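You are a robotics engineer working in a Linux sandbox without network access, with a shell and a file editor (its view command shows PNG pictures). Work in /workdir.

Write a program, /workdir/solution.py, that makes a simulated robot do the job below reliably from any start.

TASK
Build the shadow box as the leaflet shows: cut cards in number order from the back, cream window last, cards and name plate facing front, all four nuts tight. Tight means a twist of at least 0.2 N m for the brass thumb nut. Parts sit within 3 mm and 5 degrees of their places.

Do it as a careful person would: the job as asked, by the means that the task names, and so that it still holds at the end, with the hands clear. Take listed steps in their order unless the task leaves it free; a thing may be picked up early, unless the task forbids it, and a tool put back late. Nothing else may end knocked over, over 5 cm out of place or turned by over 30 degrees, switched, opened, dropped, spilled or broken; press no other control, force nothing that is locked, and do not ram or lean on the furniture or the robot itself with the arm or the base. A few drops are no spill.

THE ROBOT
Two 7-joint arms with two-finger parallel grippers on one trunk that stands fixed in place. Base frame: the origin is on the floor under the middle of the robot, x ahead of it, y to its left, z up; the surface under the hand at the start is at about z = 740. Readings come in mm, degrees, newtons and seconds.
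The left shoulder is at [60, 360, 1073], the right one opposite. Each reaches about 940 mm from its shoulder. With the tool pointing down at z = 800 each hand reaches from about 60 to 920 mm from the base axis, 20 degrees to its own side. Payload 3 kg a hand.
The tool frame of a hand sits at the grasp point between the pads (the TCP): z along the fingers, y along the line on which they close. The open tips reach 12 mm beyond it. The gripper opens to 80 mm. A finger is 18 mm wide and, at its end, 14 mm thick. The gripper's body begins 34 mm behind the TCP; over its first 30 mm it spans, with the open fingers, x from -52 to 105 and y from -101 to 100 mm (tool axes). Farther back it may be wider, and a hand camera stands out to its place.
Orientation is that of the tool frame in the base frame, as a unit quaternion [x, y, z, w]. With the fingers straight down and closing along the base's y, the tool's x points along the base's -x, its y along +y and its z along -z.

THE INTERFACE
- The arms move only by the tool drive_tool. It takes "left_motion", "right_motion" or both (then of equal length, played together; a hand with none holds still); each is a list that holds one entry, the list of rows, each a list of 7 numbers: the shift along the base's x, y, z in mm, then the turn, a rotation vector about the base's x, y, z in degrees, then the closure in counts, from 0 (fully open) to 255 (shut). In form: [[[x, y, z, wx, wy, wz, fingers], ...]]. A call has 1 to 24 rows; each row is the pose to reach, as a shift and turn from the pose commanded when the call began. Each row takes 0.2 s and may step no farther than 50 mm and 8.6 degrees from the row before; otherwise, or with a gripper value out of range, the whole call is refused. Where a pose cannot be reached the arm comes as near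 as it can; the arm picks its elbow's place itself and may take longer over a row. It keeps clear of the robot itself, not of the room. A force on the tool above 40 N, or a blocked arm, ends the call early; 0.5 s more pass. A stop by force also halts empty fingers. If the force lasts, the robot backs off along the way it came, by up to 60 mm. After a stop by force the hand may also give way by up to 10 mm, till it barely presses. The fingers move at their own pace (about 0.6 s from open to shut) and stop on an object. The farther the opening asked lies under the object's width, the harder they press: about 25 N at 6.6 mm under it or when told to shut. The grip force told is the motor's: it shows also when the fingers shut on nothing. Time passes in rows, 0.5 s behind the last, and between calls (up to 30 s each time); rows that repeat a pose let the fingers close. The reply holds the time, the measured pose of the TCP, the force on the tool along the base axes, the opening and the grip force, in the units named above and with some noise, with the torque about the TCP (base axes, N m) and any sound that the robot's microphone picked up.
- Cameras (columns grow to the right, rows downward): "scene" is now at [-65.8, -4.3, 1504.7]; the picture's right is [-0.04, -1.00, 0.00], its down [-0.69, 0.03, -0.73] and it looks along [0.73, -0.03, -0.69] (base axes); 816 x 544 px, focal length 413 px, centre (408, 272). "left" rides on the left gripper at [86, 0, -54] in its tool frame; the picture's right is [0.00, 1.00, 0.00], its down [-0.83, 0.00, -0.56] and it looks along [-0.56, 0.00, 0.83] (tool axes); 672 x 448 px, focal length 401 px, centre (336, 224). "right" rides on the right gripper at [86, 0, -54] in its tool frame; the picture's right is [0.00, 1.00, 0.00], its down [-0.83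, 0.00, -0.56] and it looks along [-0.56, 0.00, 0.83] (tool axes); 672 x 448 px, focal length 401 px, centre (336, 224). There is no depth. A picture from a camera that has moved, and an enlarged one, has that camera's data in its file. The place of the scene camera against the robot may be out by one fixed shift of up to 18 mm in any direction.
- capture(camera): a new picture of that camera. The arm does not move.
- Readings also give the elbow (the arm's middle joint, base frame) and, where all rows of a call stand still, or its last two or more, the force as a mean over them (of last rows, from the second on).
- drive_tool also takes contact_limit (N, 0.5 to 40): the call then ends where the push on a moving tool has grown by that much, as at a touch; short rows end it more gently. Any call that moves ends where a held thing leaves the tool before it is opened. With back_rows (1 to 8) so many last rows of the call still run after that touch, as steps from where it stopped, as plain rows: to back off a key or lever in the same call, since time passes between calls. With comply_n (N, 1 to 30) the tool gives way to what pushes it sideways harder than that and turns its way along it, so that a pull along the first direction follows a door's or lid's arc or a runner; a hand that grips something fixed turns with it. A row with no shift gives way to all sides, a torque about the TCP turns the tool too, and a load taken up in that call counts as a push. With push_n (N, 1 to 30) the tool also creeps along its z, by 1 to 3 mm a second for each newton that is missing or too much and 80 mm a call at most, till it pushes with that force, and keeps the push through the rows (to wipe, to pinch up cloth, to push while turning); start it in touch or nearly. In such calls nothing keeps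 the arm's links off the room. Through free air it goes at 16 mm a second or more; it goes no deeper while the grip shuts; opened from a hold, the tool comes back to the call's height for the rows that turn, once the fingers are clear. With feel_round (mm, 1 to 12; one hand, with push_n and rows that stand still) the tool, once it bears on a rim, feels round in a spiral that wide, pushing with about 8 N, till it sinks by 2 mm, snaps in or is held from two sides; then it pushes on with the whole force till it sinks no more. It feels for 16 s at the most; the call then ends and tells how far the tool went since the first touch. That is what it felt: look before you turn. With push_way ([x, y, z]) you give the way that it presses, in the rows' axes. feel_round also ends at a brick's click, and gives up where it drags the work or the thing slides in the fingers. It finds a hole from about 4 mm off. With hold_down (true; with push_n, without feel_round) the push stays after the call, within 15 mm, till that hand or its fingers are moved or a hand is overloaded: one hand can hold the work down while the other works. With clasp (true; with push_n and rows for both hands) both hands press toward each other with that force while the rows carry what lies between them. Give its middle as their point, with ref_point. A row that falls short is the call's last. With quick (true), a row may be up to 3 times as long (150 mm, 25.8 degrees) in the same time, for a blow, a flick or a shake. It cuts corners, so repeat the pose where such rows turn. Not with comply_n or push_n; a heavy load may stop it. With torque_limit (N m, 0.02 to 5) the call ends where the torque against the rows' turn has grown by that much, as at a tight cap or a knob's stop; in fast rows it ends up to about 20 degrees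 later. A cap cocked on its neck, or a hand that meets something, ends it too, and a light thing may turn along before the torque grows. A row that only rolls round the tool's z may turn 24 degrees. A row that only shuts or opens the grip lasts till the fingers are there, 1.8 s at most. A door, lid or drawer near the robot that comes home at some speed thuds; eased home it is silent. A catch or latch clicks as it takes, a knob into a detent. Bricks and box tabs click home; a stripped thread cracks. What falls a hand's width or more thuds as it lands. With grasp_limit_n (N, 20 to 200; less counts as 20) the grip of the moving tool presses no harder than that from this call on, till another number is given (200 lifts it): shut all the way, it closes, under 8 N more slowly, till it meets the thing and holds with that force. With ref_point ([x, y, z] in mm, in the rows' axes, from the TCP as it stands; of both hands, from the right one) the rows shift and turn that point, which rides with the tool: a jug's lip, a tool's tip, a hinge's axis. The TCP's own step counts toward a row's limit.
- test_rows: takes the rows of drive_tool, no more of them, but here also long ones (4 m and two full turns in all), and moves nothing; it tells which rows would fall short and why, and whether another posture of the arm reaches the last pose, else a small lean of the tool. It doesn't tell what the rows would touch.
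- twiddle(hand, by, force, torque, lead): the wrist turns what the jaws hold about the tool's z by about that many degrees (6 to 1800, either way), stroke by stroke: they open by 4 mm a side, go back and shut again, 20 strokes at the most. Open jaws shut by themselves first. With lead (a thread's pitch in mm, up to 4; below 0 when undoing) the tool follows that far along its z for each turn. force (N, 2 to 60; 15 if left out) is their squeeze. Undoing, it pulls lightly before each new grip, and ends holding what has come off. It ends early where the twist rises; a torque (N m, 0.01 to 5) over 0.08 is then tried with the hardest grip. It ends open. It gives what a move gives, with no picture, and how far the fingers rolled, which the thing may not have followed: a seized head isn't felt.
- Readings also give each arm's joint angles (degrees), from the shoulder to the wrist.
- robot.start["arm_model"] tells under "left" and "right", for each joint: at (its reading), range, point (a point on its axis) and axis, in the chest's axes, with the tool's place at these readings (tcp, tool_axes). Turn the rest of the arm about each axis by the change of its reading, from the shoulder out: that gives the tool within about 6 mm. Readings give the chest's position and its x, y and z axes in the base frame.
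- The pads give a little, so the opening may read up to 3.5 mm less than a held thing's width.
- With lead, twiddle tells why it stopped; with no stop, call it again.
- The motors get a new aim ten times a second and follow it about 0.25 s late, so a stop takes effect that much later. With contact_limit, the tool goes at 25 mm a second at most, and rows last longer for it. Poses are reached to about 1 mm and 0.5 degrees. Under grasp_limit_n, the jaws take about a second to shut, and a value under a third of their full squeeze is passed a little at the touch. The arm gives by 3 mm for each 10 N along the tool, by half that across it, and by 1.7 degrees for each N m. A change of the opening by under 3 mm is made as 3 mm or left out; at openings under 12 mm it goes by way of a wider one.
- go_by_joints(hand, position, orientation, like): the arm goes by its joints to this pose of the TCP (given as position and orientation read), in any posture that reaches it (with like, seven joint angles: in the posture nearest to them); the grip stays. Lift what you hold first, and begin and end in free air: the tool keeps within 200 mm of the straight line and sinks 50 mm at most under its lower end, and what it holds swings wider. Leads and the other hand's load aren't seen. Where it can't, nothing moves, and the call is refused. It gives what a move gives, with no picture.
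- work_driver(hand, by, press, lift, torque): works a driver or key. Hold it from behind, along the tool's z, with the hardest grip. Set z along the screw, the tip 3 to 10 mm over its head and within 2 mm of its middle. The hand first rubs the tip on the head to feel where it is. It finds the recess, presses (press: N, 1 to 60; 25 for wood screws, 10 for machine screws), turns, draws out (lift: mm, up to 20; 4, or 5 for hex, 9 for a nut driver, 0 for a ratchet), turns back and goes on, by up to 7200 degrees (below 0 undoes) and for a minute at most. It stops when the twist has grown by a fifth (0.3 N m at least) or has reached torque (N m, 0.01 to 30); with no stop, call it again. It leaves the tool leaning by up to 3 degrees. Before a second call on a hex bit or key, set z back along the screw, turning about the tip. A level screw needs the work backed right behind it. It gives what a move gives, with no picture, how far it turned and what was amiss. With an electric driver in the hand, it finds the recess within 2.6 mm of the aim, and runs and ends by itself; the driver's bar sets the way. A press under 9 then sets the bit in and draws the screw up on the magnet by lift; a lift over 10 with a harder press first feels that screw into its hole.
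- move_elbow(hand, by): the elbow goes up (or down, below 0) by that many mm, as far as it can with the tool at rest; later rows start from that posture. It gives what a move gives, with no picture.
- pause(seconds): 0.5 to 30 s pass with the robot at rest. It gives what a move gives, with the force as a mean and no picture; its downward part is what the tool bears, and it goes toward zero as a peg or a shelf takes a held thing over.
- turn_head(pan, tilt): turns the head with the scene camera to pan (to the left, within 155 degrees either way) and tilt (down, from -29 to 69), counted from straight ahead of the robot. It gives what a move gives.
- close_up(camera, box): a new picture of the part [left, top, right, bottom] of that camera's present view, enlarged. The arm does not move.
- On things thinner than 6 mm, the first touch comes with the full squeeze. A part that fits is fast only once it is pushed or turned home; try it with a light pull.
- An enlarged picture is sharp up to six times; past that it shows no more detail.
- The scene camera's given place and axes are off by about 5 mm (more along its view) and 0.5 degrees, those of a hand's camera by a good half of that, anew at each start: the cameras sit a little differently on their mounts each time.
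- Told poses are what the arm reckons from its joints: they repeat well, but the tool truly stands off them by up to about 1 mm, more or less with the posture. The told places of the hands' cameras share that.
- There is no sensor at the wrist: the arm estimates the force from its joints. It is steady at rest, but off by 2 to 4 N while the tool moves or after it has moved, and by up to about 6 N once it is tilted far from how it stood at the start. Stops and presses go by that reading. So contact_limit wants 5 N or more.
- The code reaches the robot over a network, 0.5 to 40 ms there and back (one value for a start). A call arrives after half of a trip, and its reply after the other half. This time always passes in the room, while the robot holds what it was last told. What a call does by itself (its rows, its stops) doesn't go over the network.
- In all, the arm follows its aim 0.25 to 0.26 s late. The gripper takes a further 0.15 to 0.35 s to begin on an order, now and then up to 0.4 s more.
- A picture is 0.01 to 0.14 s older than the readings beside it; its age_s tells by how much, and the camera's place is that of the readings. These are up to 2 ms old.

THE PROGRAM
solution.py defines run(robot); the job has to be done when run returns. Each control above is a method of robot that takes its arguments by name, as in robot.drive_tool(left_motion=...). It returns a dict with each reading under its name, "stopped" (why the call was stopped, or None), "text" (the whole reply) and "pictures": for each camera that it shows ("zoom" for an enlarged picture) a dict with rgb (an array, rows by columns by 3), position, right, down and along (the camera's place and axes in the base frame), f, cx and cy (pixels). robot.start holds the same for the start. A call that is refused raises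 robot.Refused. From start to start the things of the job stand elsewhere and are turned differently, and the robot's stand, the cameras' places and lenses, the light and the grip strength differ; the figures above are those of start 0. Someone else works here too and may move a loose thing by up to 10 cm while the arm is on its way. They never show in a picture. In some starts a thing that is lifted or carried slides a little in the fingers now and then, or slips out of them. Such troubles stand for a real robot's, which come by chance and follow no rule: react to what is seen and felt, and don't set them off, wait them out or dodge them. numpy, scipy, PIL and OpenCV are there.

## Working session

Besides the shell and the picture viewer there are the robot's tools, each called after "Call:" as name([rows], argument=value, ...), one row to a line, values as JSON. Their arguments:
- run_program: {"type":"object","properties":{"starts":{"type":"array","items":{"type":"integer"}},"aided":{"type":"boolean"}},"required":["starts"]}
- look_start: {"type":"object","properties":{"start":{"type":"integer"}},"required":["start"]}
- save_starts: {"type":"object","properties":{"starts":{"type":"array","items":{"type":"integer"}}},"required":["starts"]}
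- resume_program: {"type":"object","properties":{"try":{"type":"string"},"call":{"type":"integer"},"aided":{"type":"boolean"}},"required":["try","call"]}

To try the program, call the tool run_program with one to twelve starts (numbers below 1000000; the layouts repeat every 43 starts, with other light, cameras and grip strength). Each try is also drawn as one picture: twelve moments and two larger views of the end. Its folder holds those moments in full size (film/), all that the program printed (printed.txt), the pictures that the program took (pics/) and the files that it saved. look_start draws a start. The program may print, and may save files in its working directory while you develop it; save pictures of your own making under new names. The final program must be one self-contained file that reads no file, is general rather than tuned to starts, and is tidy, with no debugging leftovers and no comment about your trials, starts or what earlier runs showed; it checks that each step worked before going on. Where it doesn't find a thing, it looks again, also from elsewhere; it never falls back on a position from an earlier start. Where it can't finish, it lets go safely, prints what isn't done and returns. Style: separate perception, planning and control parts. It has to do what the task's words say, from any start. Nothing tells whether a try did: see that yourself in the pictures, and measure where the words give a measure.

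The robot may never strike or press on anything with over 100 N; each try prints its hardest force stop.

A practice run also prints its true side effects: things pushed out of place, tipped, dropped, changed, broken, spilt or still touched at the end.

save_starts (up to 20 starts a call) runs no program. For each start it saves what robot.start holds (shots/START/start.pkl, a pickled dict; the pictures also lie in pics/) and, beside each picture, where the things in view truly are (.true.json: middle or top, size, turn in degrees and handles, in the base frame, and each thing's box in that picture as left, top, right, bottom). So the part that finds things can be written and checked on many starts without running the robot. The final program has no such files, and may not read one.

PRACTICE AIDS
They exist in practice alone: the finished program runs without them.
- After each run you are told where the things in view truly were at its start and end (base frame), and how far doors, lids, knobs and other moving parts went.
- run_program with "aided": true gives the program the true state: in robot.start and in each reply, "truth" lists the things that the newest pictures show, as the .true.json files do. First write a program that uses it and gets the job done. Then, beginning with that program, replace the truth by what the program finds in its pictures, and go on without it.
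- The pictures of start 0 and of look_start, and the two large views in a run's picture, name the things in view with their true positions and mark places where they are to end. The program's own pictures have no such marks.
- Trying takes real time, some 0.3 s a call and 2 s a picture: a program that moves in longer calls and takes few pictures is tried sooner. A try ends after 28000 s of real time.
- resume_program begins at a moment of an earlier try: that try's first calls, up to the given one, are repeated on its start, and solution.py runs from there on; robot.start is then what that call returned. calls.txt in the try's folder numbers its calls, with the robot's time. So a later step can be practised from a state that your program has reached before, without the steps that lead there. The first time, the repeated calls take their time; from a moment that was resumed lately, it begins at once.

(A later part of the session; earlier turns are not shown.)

```bash
cd /workdir && cat src/00_head.py src/10_geometry.py src/20_parts.py
```

```text
"""Builds the paper-cut shadow box with two arms."""

import copy
import functools
import itertools
import math
from dataclasses import dataclass

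import cv2
import numpy as np
from numpy.linalg import inv, norm
from scipy.ndimage import gaussian_filter1d, map_coordinates
from scipy.optimize import linear_sum_assignment
from scipy.spatial.transform import Rotation

# ======================================================================================
# Geometry: poses are 4 x 4 matrices, lengths are mm and angles are degrees
# ======================================================================================


def twist(x=0.0, y=0.0, z=0.0, roll=0.0, pitch=0.0, yaw=0.0):
    """The pose made of a shift and a rotation vector."""
    pose = np.eye(4)
    pose[:3, :3] = Rotation.from_rotvec([roll, pitch, yaw], degrees=True).as_matrix()
    pose[:3, 3] = x, y, z
    return pose


def untwist(pose):
    """The shift and the rotation vector of a pose."""
    return np.r_[pose[:3, 3], Rotation.from_matrix(pose[:3, :3]).as_rotvec(degrees=True)]


def apply(pose, points):
    return np.asarray(points, float) @ pose[:3, :3].T + pose[:3, 3]


def shifted(pose, x=0.0, y=0.0, z=0.0):
    """The pose moved along the robot's axes."""
    return twist(x, y, z) @ pose


def raised(pose, height):
    """The pose lifted to at least that height."""
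    return shifted(pose, z=max(0.0, height - pose[2, 3]))


def heading(pose):
    return math.degrees(math.atan2(pose[1, 0], pose[0, 0]))


def upright(pose):
    """The pose with its place and heading, but without its tilt."""
    return twist(*pose[:3, 3], yaw=heading(pose))


def wrap(angle):
    return (angle + 180.0) % 360.0 - 180.0


def gap(a, b):
    """Distance and angle between two poses."""
    step = untwist(inv(a) @ b)
    return norm(step[:3]), norm(step[3:])


def between(a, b, step=None, count=None):
    """Poses on the straight way from `a` to `b`, `step` mm apart; a degree counts as 6 mm."""
    distance, angle = gap(a, b)
    count = count or max(1, math.ceil(max(distance, 6 * angle) / step))
    whole = untwist(inv(a) @ b)
    return [a @ twist(*whole * (i + 1) / count) for i in range(count)]


def unit(vectors):
    return vectors / np.maximum(norm(vectors, axis=-1, keepdims=True), 1e-9)


class Shape:
    """Sample points on the edges of a thing, and the solid blocks that hide what is behind."""

    def __init__(self, spacing=3.0):
        self.spacing = spacing
        self.points = np.zeros((0, 3))
        self.tangents = np.zeros((0, 3))
        self.bulges = np.zeros(0)
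        self.faces = np.zeros((0, 2, 3))
        self.blocks = []

    def _add(self, points, tangents, bulge=0.0, faces=0.0):
        self.points = np.vstack([self.points, points])
        self.tangents = np.vstack([self.tangents, np.broadcast_to(tangents, points.shape)])
        self.bulges = np.r_[self.bulges, np.broadcast_to(bulge, len(points))]
        self.faces = np.vstack([self.faces, np.broadcast_to(faces, (len(points), 2, 3))])
        return self

    def line(self, a, b, bulge=0.0, faces=0.0):
        a, b = np.array(a, float), np.array(b, float)
        count = max(1, round(norm(b - a) / self.spacing))
        along = (np.arange(count) + 0.5) / count
        return self._add(a + along[:, None] * (b - a), unit(b - a), bulge, faces)

    def rim(self, a, b, outward, thickness):
        """A stretch of a thin sheet's rim in the y-z plane; it shows only as an outline."""
        for side in (-1, 1):
            x = side * thickness / 2
            self.line((x, *a), (x, *b), faces=[(side, 0, 0), (0, *outward)])
        return self

    def path(self, *corners):
        for a, b in zip(corners, corners[1:]):
            self.line(a, b)
        return self

    def rectangle(self, xs, ys, z):
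        (x0, x1), (y0, y1) = xs, ys
        return self.path((x0, y0, z), (x1, y0, z), (x1, y1, z), (x0, y1, z), (x0, y0, z))

    def ring(self, x, y, z, radius, count=16, underside=False):
        """A level circle; the rim of an underside shows only as an outline."""
        angle = np.arange(count) * 2 * np.pi / count
        cos, sin, zero = np.cos(angle), np.sin(angle), np.zeros(count)
        outward, down = np.c_[cos, sin, zero], np.c_[zero, zero, zero - 1]
        return self._add(outward * radius + (x, y, z), np.c_[-sin, cos, zero],
                         faces=np.stack([outward, down], axis=1) * underside)

    def post(self, x, y, zs, radius):
        """The two outlines of an upright cylinder, which depend on the point of view."""
        for bulge in (radius, -radius):
            self.line((x, y, zs[0]), (x, y, zs[1]), bulge)
        return self

    def solid(self, xs, ys, zs):
        self.blocks.append((np.eye(4), np.array([xs, ys, zs], float).T))
        return self

    def slab(self, xs, ys, zs):
        """A solid block with its top and upright edges."""
        for x, y in itertools.product(xs, ys):
            self.line((x, y, zs[0]), (x, y, zs[1]))
        return self.rectangle(xs, ys, zs[1]).solid(xs, ys, zs)

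    def include(self, other, pose):
        self.blocks += [(pose @ frame, bounds) for frame, bounds in other.blocks]
        turn = pose[:3, :3].T
        return self._add(apply(pose, other.points), other.tangents @ turn, other.bulges,
                         other.faces @ turn)


class Body:
    """A pose being estimated: `expected` is the guess and `slack` its spread in six axes."""

    def __init__(self, shape, pose, slack=None):
        self.shape = shape
        self.pose = self.expected = pose
        self.slack = None if slack is None else np.array(slack, float)

    def expect(self, pose, slack):
        self.pose = self.expected = pose
        self.slack = np.array(slack, float)
        return self

    def blocks(self):
        return [(self.pose @ frame, bounds) for frame, bounds in self.shape.blocks]


# ======================================================================================
# The kit: each shape has x to the back, y to the left and its origin at the bottom
# ======================================================================================

TABLE_Z = 740.0
TABLE = Body(Shape(), twist(z=TABLE_Z))
MAT_TOP = 2.1

RODS = [(62.0, 87.0), (62.0, -87.0), (-62.0, 87.0), (-62.0, -87.0)]
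BASE_TOP = 22.0
ROD_TOP = 149.0
SIDE_HEIGHT = 112.0
SIDE_MIDDLE = -3.0
GROOVES = [55.0 - 11.0 * k for k in range(11)]
CARD_THICKNESS = 1.5
CARD_FACES = (-CARD_THICKNESS / 2, CARD_THICKNESS / 2)
CARD_EDGE = 77.0
CARD_SHOULDER = 98.5
CARD_HEIGHT = 110.6
NAME_HEIGHT = 22.0
PLATE_THICKNESS = 5.0
KNOB_TOP = 28.3
NUT_HEIGHT = 12.0
NUT_RADIUS = 12.9
RACK_TOP = 26.0
POCKET = twist(-1.5, -115.0, 12.0)

# The cards from the back: name, place of the numbered tab, and colour.
CARDS = [("blue card 1", 52, (70, 115, 165)), ("yellow card 2", 0, (170, 140, 35)),
         ("purple card 3", -52, (100, 70, 145)), ("teal card 4", 26, (25, 100, 105)),
         ("beige card 5", -26, (165, 150, 120)), ("brown card 6", 52, (70, 42, 28)),
         ("red card 7", 0, (150, 40, 35)), ("white card 8", -52, (175, 170, 165)),
         ("pink card 9", 26, (165, 85, 120)), ("green card 10", -26, (50, 115, 45)),
         ("cream window", None, (170, 160, 140))]
CARD_NAMES = [name for name, _, _ in CARDS]

# Where the parts are kept in the rack and in the tray.
RACK_SLOTS = [twist(-119.9 + 23.63 * i, 0.0, 12.0, pitch=1.8) for i in range(len(CARDS))]
RACK_SIDE = POCKET @ twist(y=-SIDE_MIDDLE)
TRAY_SIDE = twist(-48.0, -134.0, 18.0, yaw=180)
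TRAY_PLATE = twist(z=30.0)
TRAY_NAME = twist(-153.5, 0.0, 18.3)
TRAY_NUTS = [twist(-103.8, y, 18.3) for y in (66.0, 20.0, -26.0, -72.0)]

# Where they go on the base.
BOX_SIDES = [twist(0.0, 87.0, BASE_TOP), twist(0.0, -87.0, BASE_TOP, yaw=180)]
BOX_CARDS = [twist(x, 0.0, BASE_TOP) for x in GROOVES]
BOX_NAME = twist(-84.0, 0.0, 14.7)
BOX_PLATE = twist(z=BASE_TOP + SIDE_HEIGHT)
BOX_NUTS = [twist(x, y, BASE_TOP + SIDE_HEIGHT + PLATE_THICKNESS) for x, y in RODS]


def pads_shape():
    """The black pads of the fully open fingers, in the tool frame."""
    shape = Shape(0.8)
    for side in (1, -1):
        shape.path((9, side * 40.3, 9.3), (9, side * 49.3, 9.3), (9, side * 49.5, -4.9),
                   (-4, side * 49, -5))
    return shape


def gripper_shape(opening):
    """Boxes round the fingers, palm, wrist and camera, in the tool frame."""
    shape = Shape().solid((-28, 28), (-104, 104), (-105, -34))
    shape.solid((-50, 50), (-50, 50), (-280, -100)).solid((25, 110), (-20, 20), (-100, -30))
    for ys in ((opening / 2, opening / 2 + 18), (-opening / 2 - 18, -opening / 2)):
        shape.solid((-10, 10), ys, (-40, 12))
    return shape


def board_shape(xs, ys, top):
    return Shape(5).slab(xs, ys, (MAT_TOP, top)).rectangle(xs, ys, MAT_TOP)


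def base_shape():
    shape = board_shape((-96, 80), (-103, 103), BASE_TOP)
    for x, y in RODS:
        shape.post(x, y, (BASE_TOP + 2, ROD_TOP - 1), 3).ring(x, y, ROD_TOP, 2, 8)
    return shape.include(Shape(3).rectangle((-87, -81), (-37, 37), BASE_TOP), np.eye(4))


def side_shape():
    top = SIDE_HEIGHT
    shape = Shape(3).solid((-75, 75), (-9, 9), (0, top)).solid((-75, 75), (-15, 0), (0, top - 8))
    shape.path((-59, -15, top), (-75, -15, top), (-75, 9, top), (75, 9, top), (75, -15, top),
               (59, -15, top))
    shape.path((-75, -15, 0), (-75, 9, 0), (75, 9, 0), (75, -15, 0))
    for x, y in itertools.product((-75, 75), (-15, 9)):
        shape.line((x, y, 0), (x, y, top))
    for x in (-62, 62):
        shape.ring(x, 0, top, 3.5)
    for x in GROOVES:
        shape.path((x - 4, -15, top), (x - 4, -9, top), (x + 4, -9, top), (x + 4, -15, top))
    return shape


def crest_shape(tab):
    """The top edge of a card, with its tab."""
    shape, low, high = Shape(2), CARD_SHOULDER, CARD_HEIGHT
    if tab is None:
        return shape.rim((-CARD_EDGE, high), (CARD_EDGE, high), (0, 1), CARD_THICKNESS)
    shape.rim((tab - 8, high), (tab + 8, high), (0, 1), CARD_THICKNESS)
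    for side in (-1, 1):
        y = tab + 11 * side
        shape.rim((y, low), (side * CARD_EDGE, low), (0, 1), CARD_THICKNESS)
        shape.rim((y, low + 1), (y, high - 2), (side, 0), CARD_THICKNESS)
    return shape.solid(CARD_FACES, (tab - 11, tab + 11), (low - 1, high))


def card_shape(tab):
    shape = crest_shape(tab)
    height = CARD_HEIGHT if tab is None else CARD_SHOULDER
    for side in (-1, 1):
        shape.rim((side * CARD_EDGE, 0), (side * CARD_EDGE, height), (side, 0), CARD_THICKNESS)
    shape.rim((-CARD_EDGE, 0), (CARD_EDGE, 0), (0, -1), CARD_THICKNESS)
    return shape.solid(CARD_FACES, (-CARD_EDGE, CARD_EDGE), (0, height))


def name_shape():
    xs, top = (-1.6, 1.6), NAME_HEIGHT
    shape = Shape(2).solid(xs, (-35, 35), (0, top)).rectangle(xs, (-35, 35), top)
    for x in xs:
        shape.path((x, -35, top), (x, -35, 2), (x, -33, 0), (x, 33, 0), (x, 35, 2), (x, 35, top))
    return shape


def plate_shape():
    shape = Shape(6)
    for z in (0, PLATE_THICKNESS):
        shape.rectangle((-75, 75), (-96, 96), z)
    for x, y in RODS:
        shape.ring(x, y, PLATE_THICKNESS, 3.5, 12)
    shape.ring(0, 0, KNOB_TOP, 9, 32).ring(0, 0, KNOB_TOP - 2, 11, 32).post(0, 0, (16, 26), 11)
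    return shape.solid((-7.5, 7.5), (-7.5, 7.5), (PLATE_THICKNESS, KNOB_TOP))


def nut_shape():
    shape = Shape(1.5).ring(0, 0, NUT_HEIGHT, 12.2, 32).ring(0, 0, NUT_HEIGHT, 3.3, 12)
    shape.ring(0, 0, 3.7, NUT_RADIUS, 32, underside=True).post(0, 0, (4, 11), NUT_RADIUS)
    return shape.solid((-8, 8), (-8, 8), (3, NUT_HEIGHT))


def rack_shape():
    shape = board_shape((-133, 130), (-137, 93.5), RACK_TOP)
    slots = Shape(12)
    for slot, wall in itertools.product(RACK_SLOTS, (-1.2, 1.2)):
        slots.line((slot[0, 3] + wall, -75, RACK_TOP), (slot[0, 3] + wall, 75, RACK_TOP))
    return shape.include(slots, np.eye(4)).rectangle((-77.4, 74.5), (-127.5, -102), RACK_TOP)


def tray_shape():
    shape = board_shape((-180, 84), (-153, 109), 18)
    for y in (-50, 50):
        shape.rectangle((-70, 70), (y - 4.8, y + 4.8), 30)
    for x, y in [seat[:2, 3] for seat in TRAY_NUTS] + [(-62, 87)]:
        shape.post(x, y, (19, 27), 2)
    shape.slab((-160, -146), (-41, 41), (18, 26))
    return shape.solid((-129, 33), (-149, -113), (18, 30))
```

```bash
cd /workdir && cat src/30_fitting.py src/40_finding.py
```

```text
# ======================================================================================
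# Perception, part 1: fitting the edges of known shapes to pictures
# ======================================================================================

ORIENTATIONS = 12
EDGE_THRESHOLD = 2.5


class View:
    """A picture, the told pose of its camera and the corrections to that pose."""

    def __init__(self, picture, mount, sway, blocks):
        self.image = picture["rgb"].astype(np.float32)
        self.focal = float(picture["f"])
        self.centre = np.array([picture["cx"], picture["cy"]], float) - 0.5
        axes = np.column_stack([picture["right"], picture["down"], picture["along"]])
        self.told = np.eye(4)
        self.told[:3, :3] = Rotation.from_matrix(axes).as_matrix()
        self.told[:3, 3] = picture["position"]
        self.mount = mount
        self.sway = Body(None, np.eye(4), sway)
        self.blocks = blocks

    @property
    def pose(self):
        return self.told @ self.sway.pose @ self.mount.pose

    def pixels(self, local):
        return self.focal * local[..., :2] / np.maximum(local[..., 2:], 1.0) + self.centre

    def project(self, points):
        return self.pixels(apply(inv(self.pose), points))

    def contains(self, pixels, margin=0.0):
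        size = np.array(self.image.shape[1::-1]) - 1.0
        return np.all((pixels >= margin) & (pixels <= size - margin), axis=-1)

    def sample(self, pixels):
        """Colours at a 2-d array of pixel positions."""
        pixels = np.ascontiguousarray(pixels, np.float32)
        return cv2.remap(self.image, pixels, None, cv2.INTER_LINEAR,
                         borderMode=cv2.BORDER_REPLICATE)

    def unhidden(self, points, bodies):
        """Which points no block of the robot or of the bodies hides."""
        eye = self.pose[:3, 3]
        clear = np.ones(len(points), bool)
        for frame, bounds in self.blocks + [b for body in bodies for b in body.blocks()]:
            back = inv(frame)
            start = apply(back, eye)
            way = apply(back, points) - start
            way[np.abs(way) < 1e-9] = 1e-9
            low, high = (bounds[0] + 0.2 - start) / way, (bounds[1] - 0.2 - start) / way
            enter = np.minimum(low, high).max(axis=1)
            leave = np.maximum(low, high).min(axis=1)
            clear &= ~((enter < leave) & (enter < 1.0) & (enter > 0.0))
        return clear

    def edge_maps(self):
        """For each orientation, how much every pixel looks like an edge (0 to 1)."""
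        smooth = cv2.GaussianBlur(self.image, (0, 0), 0.7)
        dx = cv2.Sobel(smooth, cv2.CV_32F, 1, 0) / 8
        dy = cv2.Sobel(smooth, cv2.CV_32F, 0, 1) / 8
        xx, xy, yy = (dx * dx).sum(2), (dx * dy).sum(2), (dy * dy).sum(2)
        maps = []
        for angle in np.arange(ORIENTATIONS) * math.pi / ORIENTATIONS:
            cos, sin = math.cos(angle), math.sin(angle)
            across = np.maximum(cos * cos * xx + 2 * cos * sin * xy + sin * sin * yy, 0)
            along = np.maximum(xx + yy - across, 0)
            strength = np.maximum(np.sqrt(across) - 2 * np.sqrt(along) - 1, 0)
            maps.append(strength / (strength + 5))
        return maps


class Outline:
    """The visible edge samples of one body in one view, and the picture's edges near them."""

    def __init__(self, view, body, scene):
        self.view, self.body = view, body
        shape, relative = body.shape, inv(view.pose) @ body.pose
        rays = shape.points - inv(relative)[:3, 3]
        sideways = unit(np.cross(shape.tangents, rays))
        points = shape.points + shape.bulges[:, None] * sideways
        local = apply(relative, points)
        keep = (local[:, 2] > 20) & view.contains(view.pixels(local), 4)
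        keep &= np.einsum("ijk,ik->ij", shape.faces, rays).prod(axis=1) <= 0
        others = [body] + [other for other in scene if other is not body]
        keep[keep] = view.unhidden(apply(body.pose, points[keep]), others)
        self.points = points[keep]
        self.normals = unit((sideways[keep] @ relative[:3, :3].T)[:, :2])
        self.pixels = view.pixels(local[keep])
        self.scale = view.focal / np.median(local[keep, 2]) if keep.any() else 1.0
        self.targets = self.pixels
        self.found = np.zeros(len(self.points), bool)

    def search(self, reach):
        """Looks across each sample for the nearest clear edge within `reach` mm."""
        if not len(self.points):
            return self
        self.reach = float(np.clip(reach * self.scale, 2.0, 40.0))
        half = math.ceil(self.reach) + 2
        offsets = np.arange(-half, half + 0.01, 0.5)
        tangents = self.normals[:, ::-1] * (1, -1)
        line = self.pixels[:, None] + offsets[None, :, None] * self.normals[:, None]
        profile = np.mean([self.view.sample(line + step * tangents[:, None])
                           for step in (-2, -1, 0, 1, 2)], axis=0)
        slope = norm(gaussian_filter1d(profile, 1.4, axis=1, order=1), axis=2) * 2
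        left, mid, right = slope[:, :-2], slope[:, 1:-1], slope[:, 2:]
        peak = (mid > left) & (mid >= right) & (mid > EDGE_THRESHOLD)
        peak &= np.abs(offsets[1:-1]) <= self.reach
        nearness = np.exp(-0.5 * (offsets[1:-1] / (0.6 * self.reach)) ** 2)
        best = np.argmax(peak * np.sqrt(np.minimum(mid, 20)) * nearness, axis=1)
        pick = np.arange(len(best)), best
        bend = np.minimum(left[pick] - 2 * mid[pick] + right[pick], -1e-6)
        place = offsets[1:-1][best] + np.clip(0.25 * (left[pick] - right[pick]) / bend, -0.5, 0.5)
        self.targets = self.pixels + place[:, None] * self.normals
        self.found = peak[pick]
        return self

    def linearise(self):
        """Pixel misfits, and their change with twists of the body and of the camera."""
        relative = inv(self.view.pose) @ self.body.pose
        local = apply(relative, self.points)
        misfit = ((self.view.pixels(local) - self.targets) * self.normals).sum(1)
        depth = local[:, 2:]
        lean = (self.normals * local[:, :2]).sum(1, keepdims=True) / depth
        slope = np.c_[self.normals, -lean] * self.view.focal / depth
        own = slope @ relative[:3, :3]
        by_body = np.c_[own, np.radians(np.cross(self.points, own))]
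        by_camera = -np.c_[slope, np.radians(np.cross(local, slope))]
        return misfit, by_body, by_camera

    def matched(self, tolerance=0.5):
        """Which samples have an edge of the picture within `tolerance` mm."""
        if not len(self.points):
            return self.found
        return self.found & (np.abs(self.linearise()[0]) < max(0.9, tolerance * self.scale))


def solve_step(outlines, unknowns):
    """One robust Gauss-Newton step on the poses of the unknowns."""
    slot = {id(unknown): 6 * i for i, unknown in enumerate(unknowns)}
    stiffness = np.concatenate([1 / np.maximum(u.slack, 1e-3) ** 2 for u in unknowns])
    strain = np.concatenate([untwist(inv(u.expected) @ u.pose) for u in unknowns])
    normal, pull = np.diag(stiffness), -stiffness * strain
    for outline in outlines:
        if not outline.found.any():
            continue
        misfit, by_body, by_camera = outline.linearise()
        cutoff = max(1.2, 0.8 * outline.reach)
        weight = outline.found * np.maximum(1 - (misfit / cutoff) ** 2, 0) ** 2
        weight /= (0.3 + 0.25 * cutoff) ** 2
        rows = np.zeros((len(misfit), len(pull)))
        for unknown, part in ((outline.body, by_body), (outline.view.mount, by_camera),
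                              (outline.view.sway, by_camera)):
            if id(unknown) in slot:
                rows[:, slot[id(unknown)]:slot[id(unknown)] + 6] = part
        normal += rows.T @ (rows * weight[:, None])
        pull -= rows.T @ (weight * misfit)
    for unknown, step in zip(unknowns, np.linalg.solve(normal, pull).reshape(-1, 6)):
        unknown.pose = unknown.pose @ twist(*step)


def fit(views, bodies, scene=(), also=(), reaches=(2.5, 1.5, 0.9, 0.6, 0.5), known=()):
    """Refines the bodies' poses (and the unknowns in `also`) until their edges fit the views.

    `known` holds further pairs of a view and a body whose pose is certain. Gives for each body
    the share of its visible samples that lie on edges of the pictures.
    """
    scene = list(bodies) + [body for body in scene if body not in bodies]
    unknowns = list(bodies) + list(also)
    for reach in reaches:
        outlines = [Outline(view, body, scene).search(reach) for view in views for body in bodies]
        outlines += [Outline(view, body, ()).search(reach) for view, body in known]
        for _ in range(3):
            solve_step(outlines, unknowns)
    return [matched_share([o for o in outlines if o.body is body]) for body in bodies]


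def matched_share(outlines, tolerance=0.5):
    matched = np.concatenate([outline.matched(tolerance) for outline in outlines])
    return matched.sum() / max(len(matched), 20)


def support(views, body, scene=(), tolerance=0.5):
    """The share of a body's visible samples on edges of the pictures, as it stands."""
    outlines = [Outline(view, body, scene).search(2 * tolerance) for view in views]
    return matched_share(outlines, tolerance)


def snap(views, body, spans, step, scene=(), taken=()):
    """Moves a body to the best pose on a grid of twists, `step` mm apart at its rim.

    Places near the points in `taken` are ruled out.
    """
    radius = norm(body.shape.points, axis=1).max()
    steps = [step] * 3 + [math.degrees(step / radius)] * 3
    ranges = [np.arange(-math.ceil(span / size), math.ceil(span / size) + 1) * size
              for span, size in zip(spans, steps)]
    grid = np.array(list(itertools.product(*ranges)))
    turns = Rotation.from_rotvec(grid[:, 3:], degrees=True).as_matrix()
    score = -0.02 * norm(grid / np.maximum(spans, 1e-6), axis=1) ** 2
    for point in taken:
        score -= 10 * (norm(apply(body.pose, grid[:, :3]) - point, axis=1) < radius)
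    for view in views:
        outline = Outline(view, body, scene)
        if len(outline.points) < 10:
            continue
        chosen = np.linspace(0, len(outline.points) - 1, min(250, len(outline.points))).astype(int)
        angles = np.arctan2(outline.normals[chosen, 1], outline.normals[chosen, 0])
        bins = np.round(angles / np.pi * ORIENTATIONS).astype(int) % ORIENTATIONS
        width = 2 * int(0.4 * step * outline.scale) + 1
        maps = np.array([cv2.blur(cv2.dilate(m, np.ones((width, width))), (width, width))
                         for m in view.edge_maps])
        relative = inv(view.pose) @ body.pose
        for first in range(0, len(grid), 4000):
            part = slice(first, first + 4000)
            moved = outline.points[chosen] @ turns[part].transpose(0, 2, 1) + grid[part, None, :3]
            pixels = np.round(view.pixels(apply(relative, moved))).astype(int)
            columns = np.clip(pixels[..., 0], 0, maps.shape[2] - 1)
            rows = np.clip(pixels[..., 1], 0, maps.shape[1] - 1)
            score[part] += maps[bins, rows, columns].sum(1) / 250
    body.pose = body.pose @ twist(*grid[np.argmax(score)])


# ======================================================================================
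# Perception, part 2: finding the kit on the cutting mat
# ======================================================================================

MAT, DARK_WOOD, LIGHT_WOOD, IVORY = (70, 102, 88), (102, 71, 52), (160, 117, 73), (170, 165, 150)
SEARCH_REACH = 260.0
MAP_CELL = 4.0
MAP_XS, MAP_YS = np.arange(200, 1150, MAP_CELL), np.arange(-900, 700, MAP_CELL)

# How a fixture looks from above: colour, weight, and the patch's extent in x and y.
FOOTPRINTS = {
    "tray": [(LIGHT_WOOD, 2.0, (-192, -80), (-110, 105)), (MAT, 1.0, (-222, -202), (-150, 105)),
             (LIGHT_WOOD, 0.5, (-80, 80), (-105, 105)), (LIGHT_WOOD, -0.5, (-180, 0), (115, 130)),
             (MAT, 0.5, (-190, -140), (-175, -155))],
    "base": [(DARK_WOOD, 2.0, (-96, 80), (-103, 103)), (DARK_WOOD, -2.4, (-116, 100), (-123, 123)),
             (DARK_WOOD, 1.8, (-100, 84), (-107, 107))],
    "rack": [(LIGHT_WOOD, 1.0, (-150, -118), (-135, 92)), (MAT, 1.0, (-178, -158), (-135, 92)),
             (MAT, -1.5, (-118, 130), (-135, 92)), (MAT, 0.5, (-150, -70), (100, 125)),
             (MAT, 0.3, (-150, -110), (-160, -142)), (LIGHT_WOOD, 0.3, (-118, -70), (-135, -85))],
}


def likeness(colours, reference, shading=0.3):
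    """How alike colours are (0 to 1); brightness counts less than hue."""
    ratio = np.log((np.asarray(colours, float) + 8) / (np.asarray(reference, float) + 8))
    brightness = ratio.mean(axis=-1)
    hue = norm(ratio - brightness[..., None], axis=-1)
    return np.exp(-0.5 * ((brightness / shading) ** 2 + (hue / 0.16) ** 2))


def mat_balance(colours):
    """The gains that give the mat, which is the green among these colours, its own colour."""
    green = colours[colours[..., 1] > 1.15 * colours[..., 0]]
    return MAT / np.median(green, axis=0) if len(green) else np.ones(3)


class TableMap:
    """The table as seen from above, with colours balanced on the green mat."""

    def __init__(self, view):
        xs, ys = np.meshgrid(MAP_XS, MAP_YS, indexing="ij")
        pixels = view.project(np.dstack([xs, ys, np.full(xs.shape, TABLE_Z + 20)]))
        colours = view.sample(pixels)
        self.free = view.contains(pixels)
        self.balance = mat_balance(colours[self.free])
        self.colours = colours * self.balance

    @staticmethod
    def cells(pose, xs, ys, origin):
        corners = apply(pose, [(x, y, 0) for x, y in zip(np.repeat(xs, 2), ys + ys[::-1])])
        return np.round((corners[:, 1::-1] - origin) / MAP_CELL).astype(np.int32)

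    def find(self, name, yaws):
        """The pose at which a fixture's footprint fits best; its area is then struck out."""
        patches, half = FOOTPRINTS[name], 70
        layers = {colour: (likeness(self.colours, colour) * self.free).astype(np.float32)
                  for colour, *_ in patches}
        best, pose = -np.inf, None
        for yaw in yaws:
            score = 0.0
            for colour, weight, xs, ys in patches:
                kernel = np.zeros((2 * half + 1,) * 2, np.float32)
                cv2.fillConvexPoly(kernel, self.cells(twist(yaw=yaw), xs, ys, -half * MAP_CELL), 1)
                score += weight * cv2.filter2D(layers[colour], -1, kernel / kernel.sum(),
                                               borderType=cv2.BORDER_CONSTANT)
            row, column = np.unravel_index(np.argmax(score), score.shape)
            if score[row, column] > best:
                best = score[row, column]
                pose = twist(MAP_XS[row], MAP_YS[column], TABLE_Z, yaw=yaw)
        taken = np.zeros(self.free.shape, np.uint8)
        cv2.fillConvexPoly(taken, self.cells(pose, *patches[0][2:], (MAP_YS[0], MAP_XS[0])), 1)
        self.free &= taken == 0
        return pose


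class ColourVolume:
    """For the cells of the room over a spot, how far the views agree that they hold a colour."""

    CELL = 5.0

    def __init__(self, views, colour, spot, scene):
        self.corner = np.array([spot[0] - SEARCH_REACH, spot[1] - SEARCH_REACH, TABLE_Z])
        size = np.array([2 * SEARCH_REACH, 2 * SEARCH_REACH, 200.0]) // self.CELL
        self.cells = self.corner + self.CELL * np.indices(size.astype(int)).transpose(1, 2, 3, 0)
        votes = 0.0
        for view in views:
            pixels = view.project(self.cells).reshape(len(self.cells), -1, 2)
            alike = likeness(view.sample(pixels) * mat_balance(view.image), colour, 0.6).ravel()
            seen = view.contains(pixels).ravel() & view.unhidden(self.cells.reshape(-1, 3), scene)
            votes += seen * (np.minimum(alike, 0.75) - 0.6)
        self.votes = votes.reshape(self.cells.shape[:3])
        self.votes[:, :, 0] = self.votes.min()

    def fill(self, half_size):
        """The pose of the box that holds the most votes, bred from random poses."""
        random = np.random.default_rng(0)
        points = np.array(list(itertools.product(
            *[np.linspace(-half, half, max(2, round(half / 9))) for half in half_size])))
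        places = random.choice(self.cells[self.votes >= np.quantile(self.votes, 0.98)], 20000)
        turns = Rotation.from_quat(random.normal(size=(len(places), 4)))
        for spread in np.geomspace(14, 1, 12):
            moved = places[:, None] + points @ turns.as_matrix().transpose(0, 2, 1)
            index = np.moveaxis((moved - self.corner) / self.CELL, -1, 0)
            ranks = np.argsort(-map_coordinates(self.votes, index, order=1, mode="nearest").sum(1))
            parents = np.repeat(ranks[:200], 25)
            noise = random.normal(0, spread, (2, len(parents), 3))
            noise[:, ::25] = 0
            places = places[parents] + noise[0]
            turns = turns[parents] * Rotation.from_rotvec(noise[1], degrees=True)
        return twist(*places[0], *turns[0].as_rotvec(degrees=True))


def identify_cards(views, rack, balance):
    """For each card, the number of the rack's slot that holds it, told by tab and colour."""
    view = views[0]
    tabs = {tab for _, tab, _ in CARDS}
    evidence = np.zeros((len(CARDS), len(RACK_SLOTS)))
    for slot, seat in enumerate(RACK_SLOTS):
        crests = {tab: Body(crest_shape(tab), rack.pose @ seat,
                            (0.3, 0.5, 0.2, 0.1, 1.5, 0.2)) for tab in tabs}
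        shares = {tab: fit(views, [crest], reaches=(2.5, 1.2, 0.6))[0]
                  for tab, crest in crests.items()}
        bar = np.array([[(-0.75, y, CARD_SHOULDER - 3) for y in range(-70, 71, 4)]])
        pixels = view.project(apply(crests[max(shares, key=shares.get)].pose, bar))
        colour = np.median(view.sample(pixels)[0], axis=0) * balance
        for card, (_, tab, paint) in enumerate(CARDS):
            evidence[card, slot] = 3 * shares[tab] + likeness(colour, paint) ** 0.25
    return linear_sum_assignment(evidence, maximize=True)[1]
```

```bash
cd /workdir && cat src/50_bench.py
```

```text
# ======================================================================================
# Perception, part 3: the cameras, and what is known about the bench
# ======================================================================================

# How far a thing may be from where it is expected: x, y, z, roll, pitch, yaw.
ON_TABLE = (3.0, 3.0, 0.1, 0.02, 0.02, 2.0)
ANYWHERE = (30.0, 30.0, 0.05, 0.02, 0.02, 3.0)
SEATED = (0.6, 0.6, 0.4, 0.25, 0.25, 0.4)
LEANING = (0.3, 0.6, 0.1, 0.04, 2.0, 0.1)
ON_PEG = (1.2, 1.2, 0.5, 0.2, 0.2, 0.01)
JUST_PLACED = (0.6, 0.6, 1.5, 0.4, 0.4, 0.4)

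SEEN, WELL_SEEN, CLEARLY_SEEN = 0.5, 0.65, 0.92


def on_table(pose):
    return twist(pose[0, 3], pose[1, 3], TABLE_Z, yaw=heading(pose))


class Thing(Body):
    """A body in a holder (the table, a fixture or a hand), within `play` of its `seat` there."""

    def __init__(self, name, shape, holder, seat, play):
        super().__init__(shape, None)
        self.name = name
        self.store = holder, seat, play
        self.lost = False
        self.put(holder, seat, play)

    def put(self, holder, seat, play):
        self.holder, self.seat, self.play = holder, seat, play
        self.relative = seat
        self.predict()

    def predict(self):
        self.expect(self.holder.pose @ self.seat, self.play)
        self.pose = self.holder.pose @ self.relative

    def lose(self):
        """Notes that the thing has left its holder, somewhere near its last pose."""
        self.lost = True
        self.put(TABLE, inv(TABLE.pose) @ self.pose, self.play)

    def keep(self):
        """Takes the present pose as the newest measurement."""
        if self.play is ON_TABLE:
            self.put(TABLE, inv(TABLE.pose) @ on_table(self.pose), self.play)
        self.relative = inv(self.holder.pose) @ self.pose


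class Cameras:
    """Takes pictures, and holds each camera's correction to its told pose."""

    def __init__(self, arms):
        self.arms = arms
        self.mounts = {hand.name: Body(None, np.eye(4), (4, 4, 4, 0.4, 0.4, 0.4))
                       for hand in arms.hands}
        self.mounts["scene"] = Body(None, np.eye(4), (15, 15, 15, 0.6, 0.6, 0.6))
        self.wide = None
        self.on_hand = {}

    def _view(self, picture, camera):
        return View(picture, self.mounts[camera], (0.4, 0.4, 0.4, 0.04, 0.04, 0.04),
                    [block for hand in self.arms.hands for block in hand.blocks()])

    def _capture(self, camera):
        return self._view(self.arms.call("capture", camera=camera)["pictures"][camera], camera)

    def overview(self, pan, tilt):
        self.arms.call("turn_head", pan=pan, tilt=tilt)
        self.arms.call("pause", seconds=0.5)
        self.wide = self._capture("scene")
        return self.wide

    def capture(self, hand):
        """A hand camera's picture, with the camera's place reckoned from that of the fingers."""
        view = self._capture(hand.name)
        on_hand = self.on_hand.setdefault(hand, inv(hand.pose) @ view.told)
        view.told[:3, 3] += hand.pose[:3, 3] - (view.told @ inv(on_hand))[:3, 3]
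        return view

    def sight_pads(self, hand, views):
        """Pairs the views, set in the tool frame, with the open pads, and lines the camera up."""
        pads = Body(pads_shape(), np.eye(4))
        views = [copy.copy(view) for view in views]
        for view in views:
            view.told, view.sway, view.blocks = self.on_hand[hand], Body(None, np.eye(4)), []
        seen = Body(pads.shape, pads.pose)
        snap(views, seen, (9, 7, 9, 0, 0, 0), 0.8)
        view.mount.pose = inv(view.told) @ inv(seen.pose) @ view.pose
        return [(view, pads) for view in views]

    def zoom(self, points, margin=4.0):
        """The head camera's picture of just these points."""
        size = np.array(self.wide.image.shape[1::-1], float)
        pixels = self.wide.project(points)
        low, high = pixels.min(axis=0) - margin, pixels.max(axis=0) + margin
        extent = size * np.clip(((high - low) / size).max(), 1 / 6, 1)
        corner = np.clip((low + high - extent) / 2, 0, size - extent)
        box = [int(round(value)) for value in (*corner, *(corner + extent))]
        reply = self.arms.call("close_up", camera="scene", box=box)
        return self._view(reply["pictures"]["zoom"], "scene")


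class Bench:
    """The three fixtures and the parts, each with its holder."""

    def __init__(self):
        self.base = Thing("base", base_shape(), TABLE, np.eye(4), ON_TABLE)
        self.rack = Thing("rack", rack_shape(), TABLE, np.eye(4), ON_TABLE)
        self.tray = Thing("tray", tray_shape(), TABLE, np.eye(4), ON_TABLE)
        self.fixtures = [self.base, self.rack, self.tray]
        self.sides = [Thing("left side", side_shape(), self.rack, RACK_SIDE, SEATED),
                      Thing("right side", side_shape(), self.tray, TRAY_SIDE, SEATED)]
        self.cards = [Thing(name, card_shape(tab), self.rack, slot, LEANING)
                      for (name, tab, _), slot in zip(CARDS, RACK_SLOTS)]
        self.name_plate = Thing("name plate", name_shape(), self.tray, TRAY_NAME, LEANING)
        self.top_plate = Thing("top plate", plate_shape(), self.tray, TRAY_PLATE, SEATED)
        self.nuts = [Thing(f"nut {i + 1}", nut_shape(), self.tray, seat, ON_PEG)
                     for i, seat in enumerate(TRAY_NUTS)]
        self.parts = self.sides + self.cards + [self.name_plate, self.top_plate] + self.nuts
        self.things = self.fixtures + self.parts

    def predict(self):
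        for thing in self.things:
            thing.predict()

    def place(self, fixture, pose):
        fixture.put(TABLE, inv(TABLE.pose) @ pose, ON_TABLE)
        self.predict()

    def load(self, fixture):
        return [part for part in self.parts if part.holder is fixture]

    def assembly(self, fixture, leaning=True):
        """A fixture with its load as one body, and all the other things."""
        shape = Shape().include(fixture.shape, np.eye(4))
        load = [part for part in self.load(fixture) if leaning or part.play != LEANING]
        for part in load:
            shape.include(part.shape, part.relative)
        others = [thing for thing in self.things if thing is not fixture and thing not in load]
        return Body(shape, fixture.pose, ON_TABLE), others

    def outline(self, *things):
        return np.vstack([apply(thing.pose, thing.shape.points) for thing in things])

    def track(self, fixture, views, reach=9.0, turn=3.0):
        """Looks for a fixture within `reach` mm and `turn` degrees; gives how well it fits."""
        self.predict()
        body, others = self.assembly(fixture, leaning=False)
        reaches = (2, 1.2, 0.7, 0.5)
        share, = fit(views, [body], others, (), reaches)
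        if share < CLEARLY_SEEN:
            moved = Body(body.shape, fixture.pose)
            for step in (6.0, 1.5):
                if reach > 2 * step:
                    snap(views, moved, (reach, reach, 0, 0, 0, turn), step, others)
                    reach, turn = 1.5 * step, 0.5 * step
            if fit(views, [moved.expect(moved.pose, ON_TABLE)], others, (), reaches)[0] > share:
                body = moved
        share, = fit(views, [body], others, [view.sway for view in views], reaches[1:])
        if share >= SEEN:
            self.place(fixture, on_table(body.pose))
        return share

    def measure(self, things, views, mounts=(), known=()):
        """Refines the things' poses together; gives how well each one fits."""
        self.predict()
        unknowns = [view.sway for view in views] + list(mounts)
        for _ in range(3):
            shares = fit(views, things, self.things, unknowns, known=known)
            moved = [self._second_look(thing, views, share) for thing, share in zip(things, shares)
                     if share < CLEARLY_SEEN and thing in self.parts]
            if not any(moved):
                break
        for thing, share in zip(things, shares):
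            if share >= SEEN:
                thing.keep()
        self.predict()
        return shares

    def _second_look(self, part, views, share):
        """Searches all of a part's play for a clearly better pose; tells if it found one."""
        other = Body(part.shape, part.expected)
        scene = [thing for thing in self.things if thing is not part]
        snap(views, other, [3 * play if play >= 1 else 0 for play in part.play], 1.0, scene)
        better, = fit(views, [other.expect(other.pose, part.play)], scene, (), (1.5, 0.9, 0.6, 0.5))
        if better > share + 0.04:
            part.pose = other.pose
        return part.pose is other.pose

    def search_seat(self, part, views, seat, height):
        """Looks for a part anywhere on its way down into a seat; gives how well it fits."""
        others = [thing for thing in self.things if thing is not part]
        body = Body(part.shape, self.base.pose @ seat @ twist(z=height / 2))
        snap(views, body, (1, 1, height / 2, 0, 0, 0), 1.0, others)
        share, = fit(views, [body.expect(body.pose, (1, 1, 1.5, 2, 2, 1))], others)
        if share >= WELL_SEEN:
            part.put(self.base, inv(self.base.pose) @ body.pose, JUST_PLACED)
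        return share

    def search_nut(self, nut, views, least=0.0):
        """Looks for a loose nut on the tray and on the mat round it; gives how well it fits."""
        others = [thing for thing in self.things if thing is not nut]
        taken = [other.pose[:3, 3] for other in self.nuts if other is not nut]
        found = []
        for holder, level in ((self.tray, TRAY_NUTS[0][2, 3]), (TABLE, MAT_TOP)):
            body = Body(nut.shape, twist(*nut.pose[:2, 3], TABLE_Z + level))
            snap(views, body, (120, 120, 0, 0, 0, 0), 1.5, (), taken)
            share, = fit(views, [body.expect(body.pose, ON_PEG)], others)
            found.append((share, holder, inv(holder.pose) @ body.pose))
        share, holder, seat = max(found, key=lambda entry: entry[0])
        if share >= max(SEEN, least + 0.04):
            nut.put(holder, seat, ON_PEG)
        return share

    def discover(self, cameras, wide):
        """Finds the fixtures and sorts out the cards, in the head camera's own frame.

        Gives an enlarged view of each fixture, or None if one of them is not found.
        """
        table = TableMap(wide)
        self.place(self.tray, table.find("tray", range(-40, 41, 4)))
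        self.place(self.base, table.find("base", range(-90, 90, 4)))
        self.place(self.rack, table.find("rack", range(-40, 41, 4)))
        views = [cameras.zoom(self.outline(fixture, *self.load(fixture)), 10)
                 for fixture in self.fixtures]
        rough = (4, 4, 15, 0.5, 0.5, 2)
        for fixture, view in zip(self.fixtures, views):
            starts = [fixture.pose]
            if fixture is self.base:
                starts.append(fixture.pose @ twist(-16, yaw=180))
            found = []
            for start in starts:
                self.place(fixture, start)
                body, others = self.assembly(fixture)
                snap([view], body, (21, 21, 18, 0, 0, 6), 3.0, others)
                body.expect(body.pose, rough)
                share, = fit([view], [body], others, reaches=(4, 2.5, 1.5, 0.8))
                found.append((share, body.pose))
            share, pose = max(found, key=lambda entry: entry[0])
            if share < SEEN:
                return None
            self.place(fixture, pose)
        slots = identify_cards(views[1:], self.rack, table.balance)
        for card, slot in zip(self.cards, slots):
            card.store = self.rack, RACK_SLOTS[slot], LEANING
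            card.put(*card.store)
        return views

    def calibrate(self, head_views, hand_views, pads):
        """Fits the cameras' mounts and the fixtures together; gives the worst view's fit."""
        bodies = [self.assembly(fixture)[0] for fixture in self.fixtures]
        for body in bodies:
            body.expected, body.slack = on_table(body.pose), np.array(ANYWHERE)
        fit(head_views, bodies, (), [head_views[0].mount])
        layout = Shape()
        for body in bodies:
            layout.include(body.shape, inv(bodies[0].pose) @ body.pose)
        for view in hand_views:
            seen = Body(layout, bodies[0].pose)
            snap([view], seen, (39, 39, 6, 0, 0, 0), 3.0)
            seen.expect(seen.pose, (3, 3, 3, 0.6, 0.6, 0.6))
            fit([view], [seen], reaches=(3, 2, 1.2, 0.8))
            view.sway.pose = inv(view.told) @ bodies[0].pose @ inv(seen.pose) @ view.told
        views = head_views + hand_views
        mounts = list({id(view.mount): view.mount for view in views}.values())
        fit(views, bodies, (), mounts + [view.sway for view in hand_views],
            (2, 1.5, 1, 0.7, 0.5), pads)
        for fixture, body in zip(self.fixtures, bodies):
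            self.place(fixture, on_table(body.pose))
        self.measure(self.things, views, mounts, pads)
        return min(matched_share([Outline(view, thing, self.things).search(1.0)
                                  for thing in self.things]) for view in views)
```

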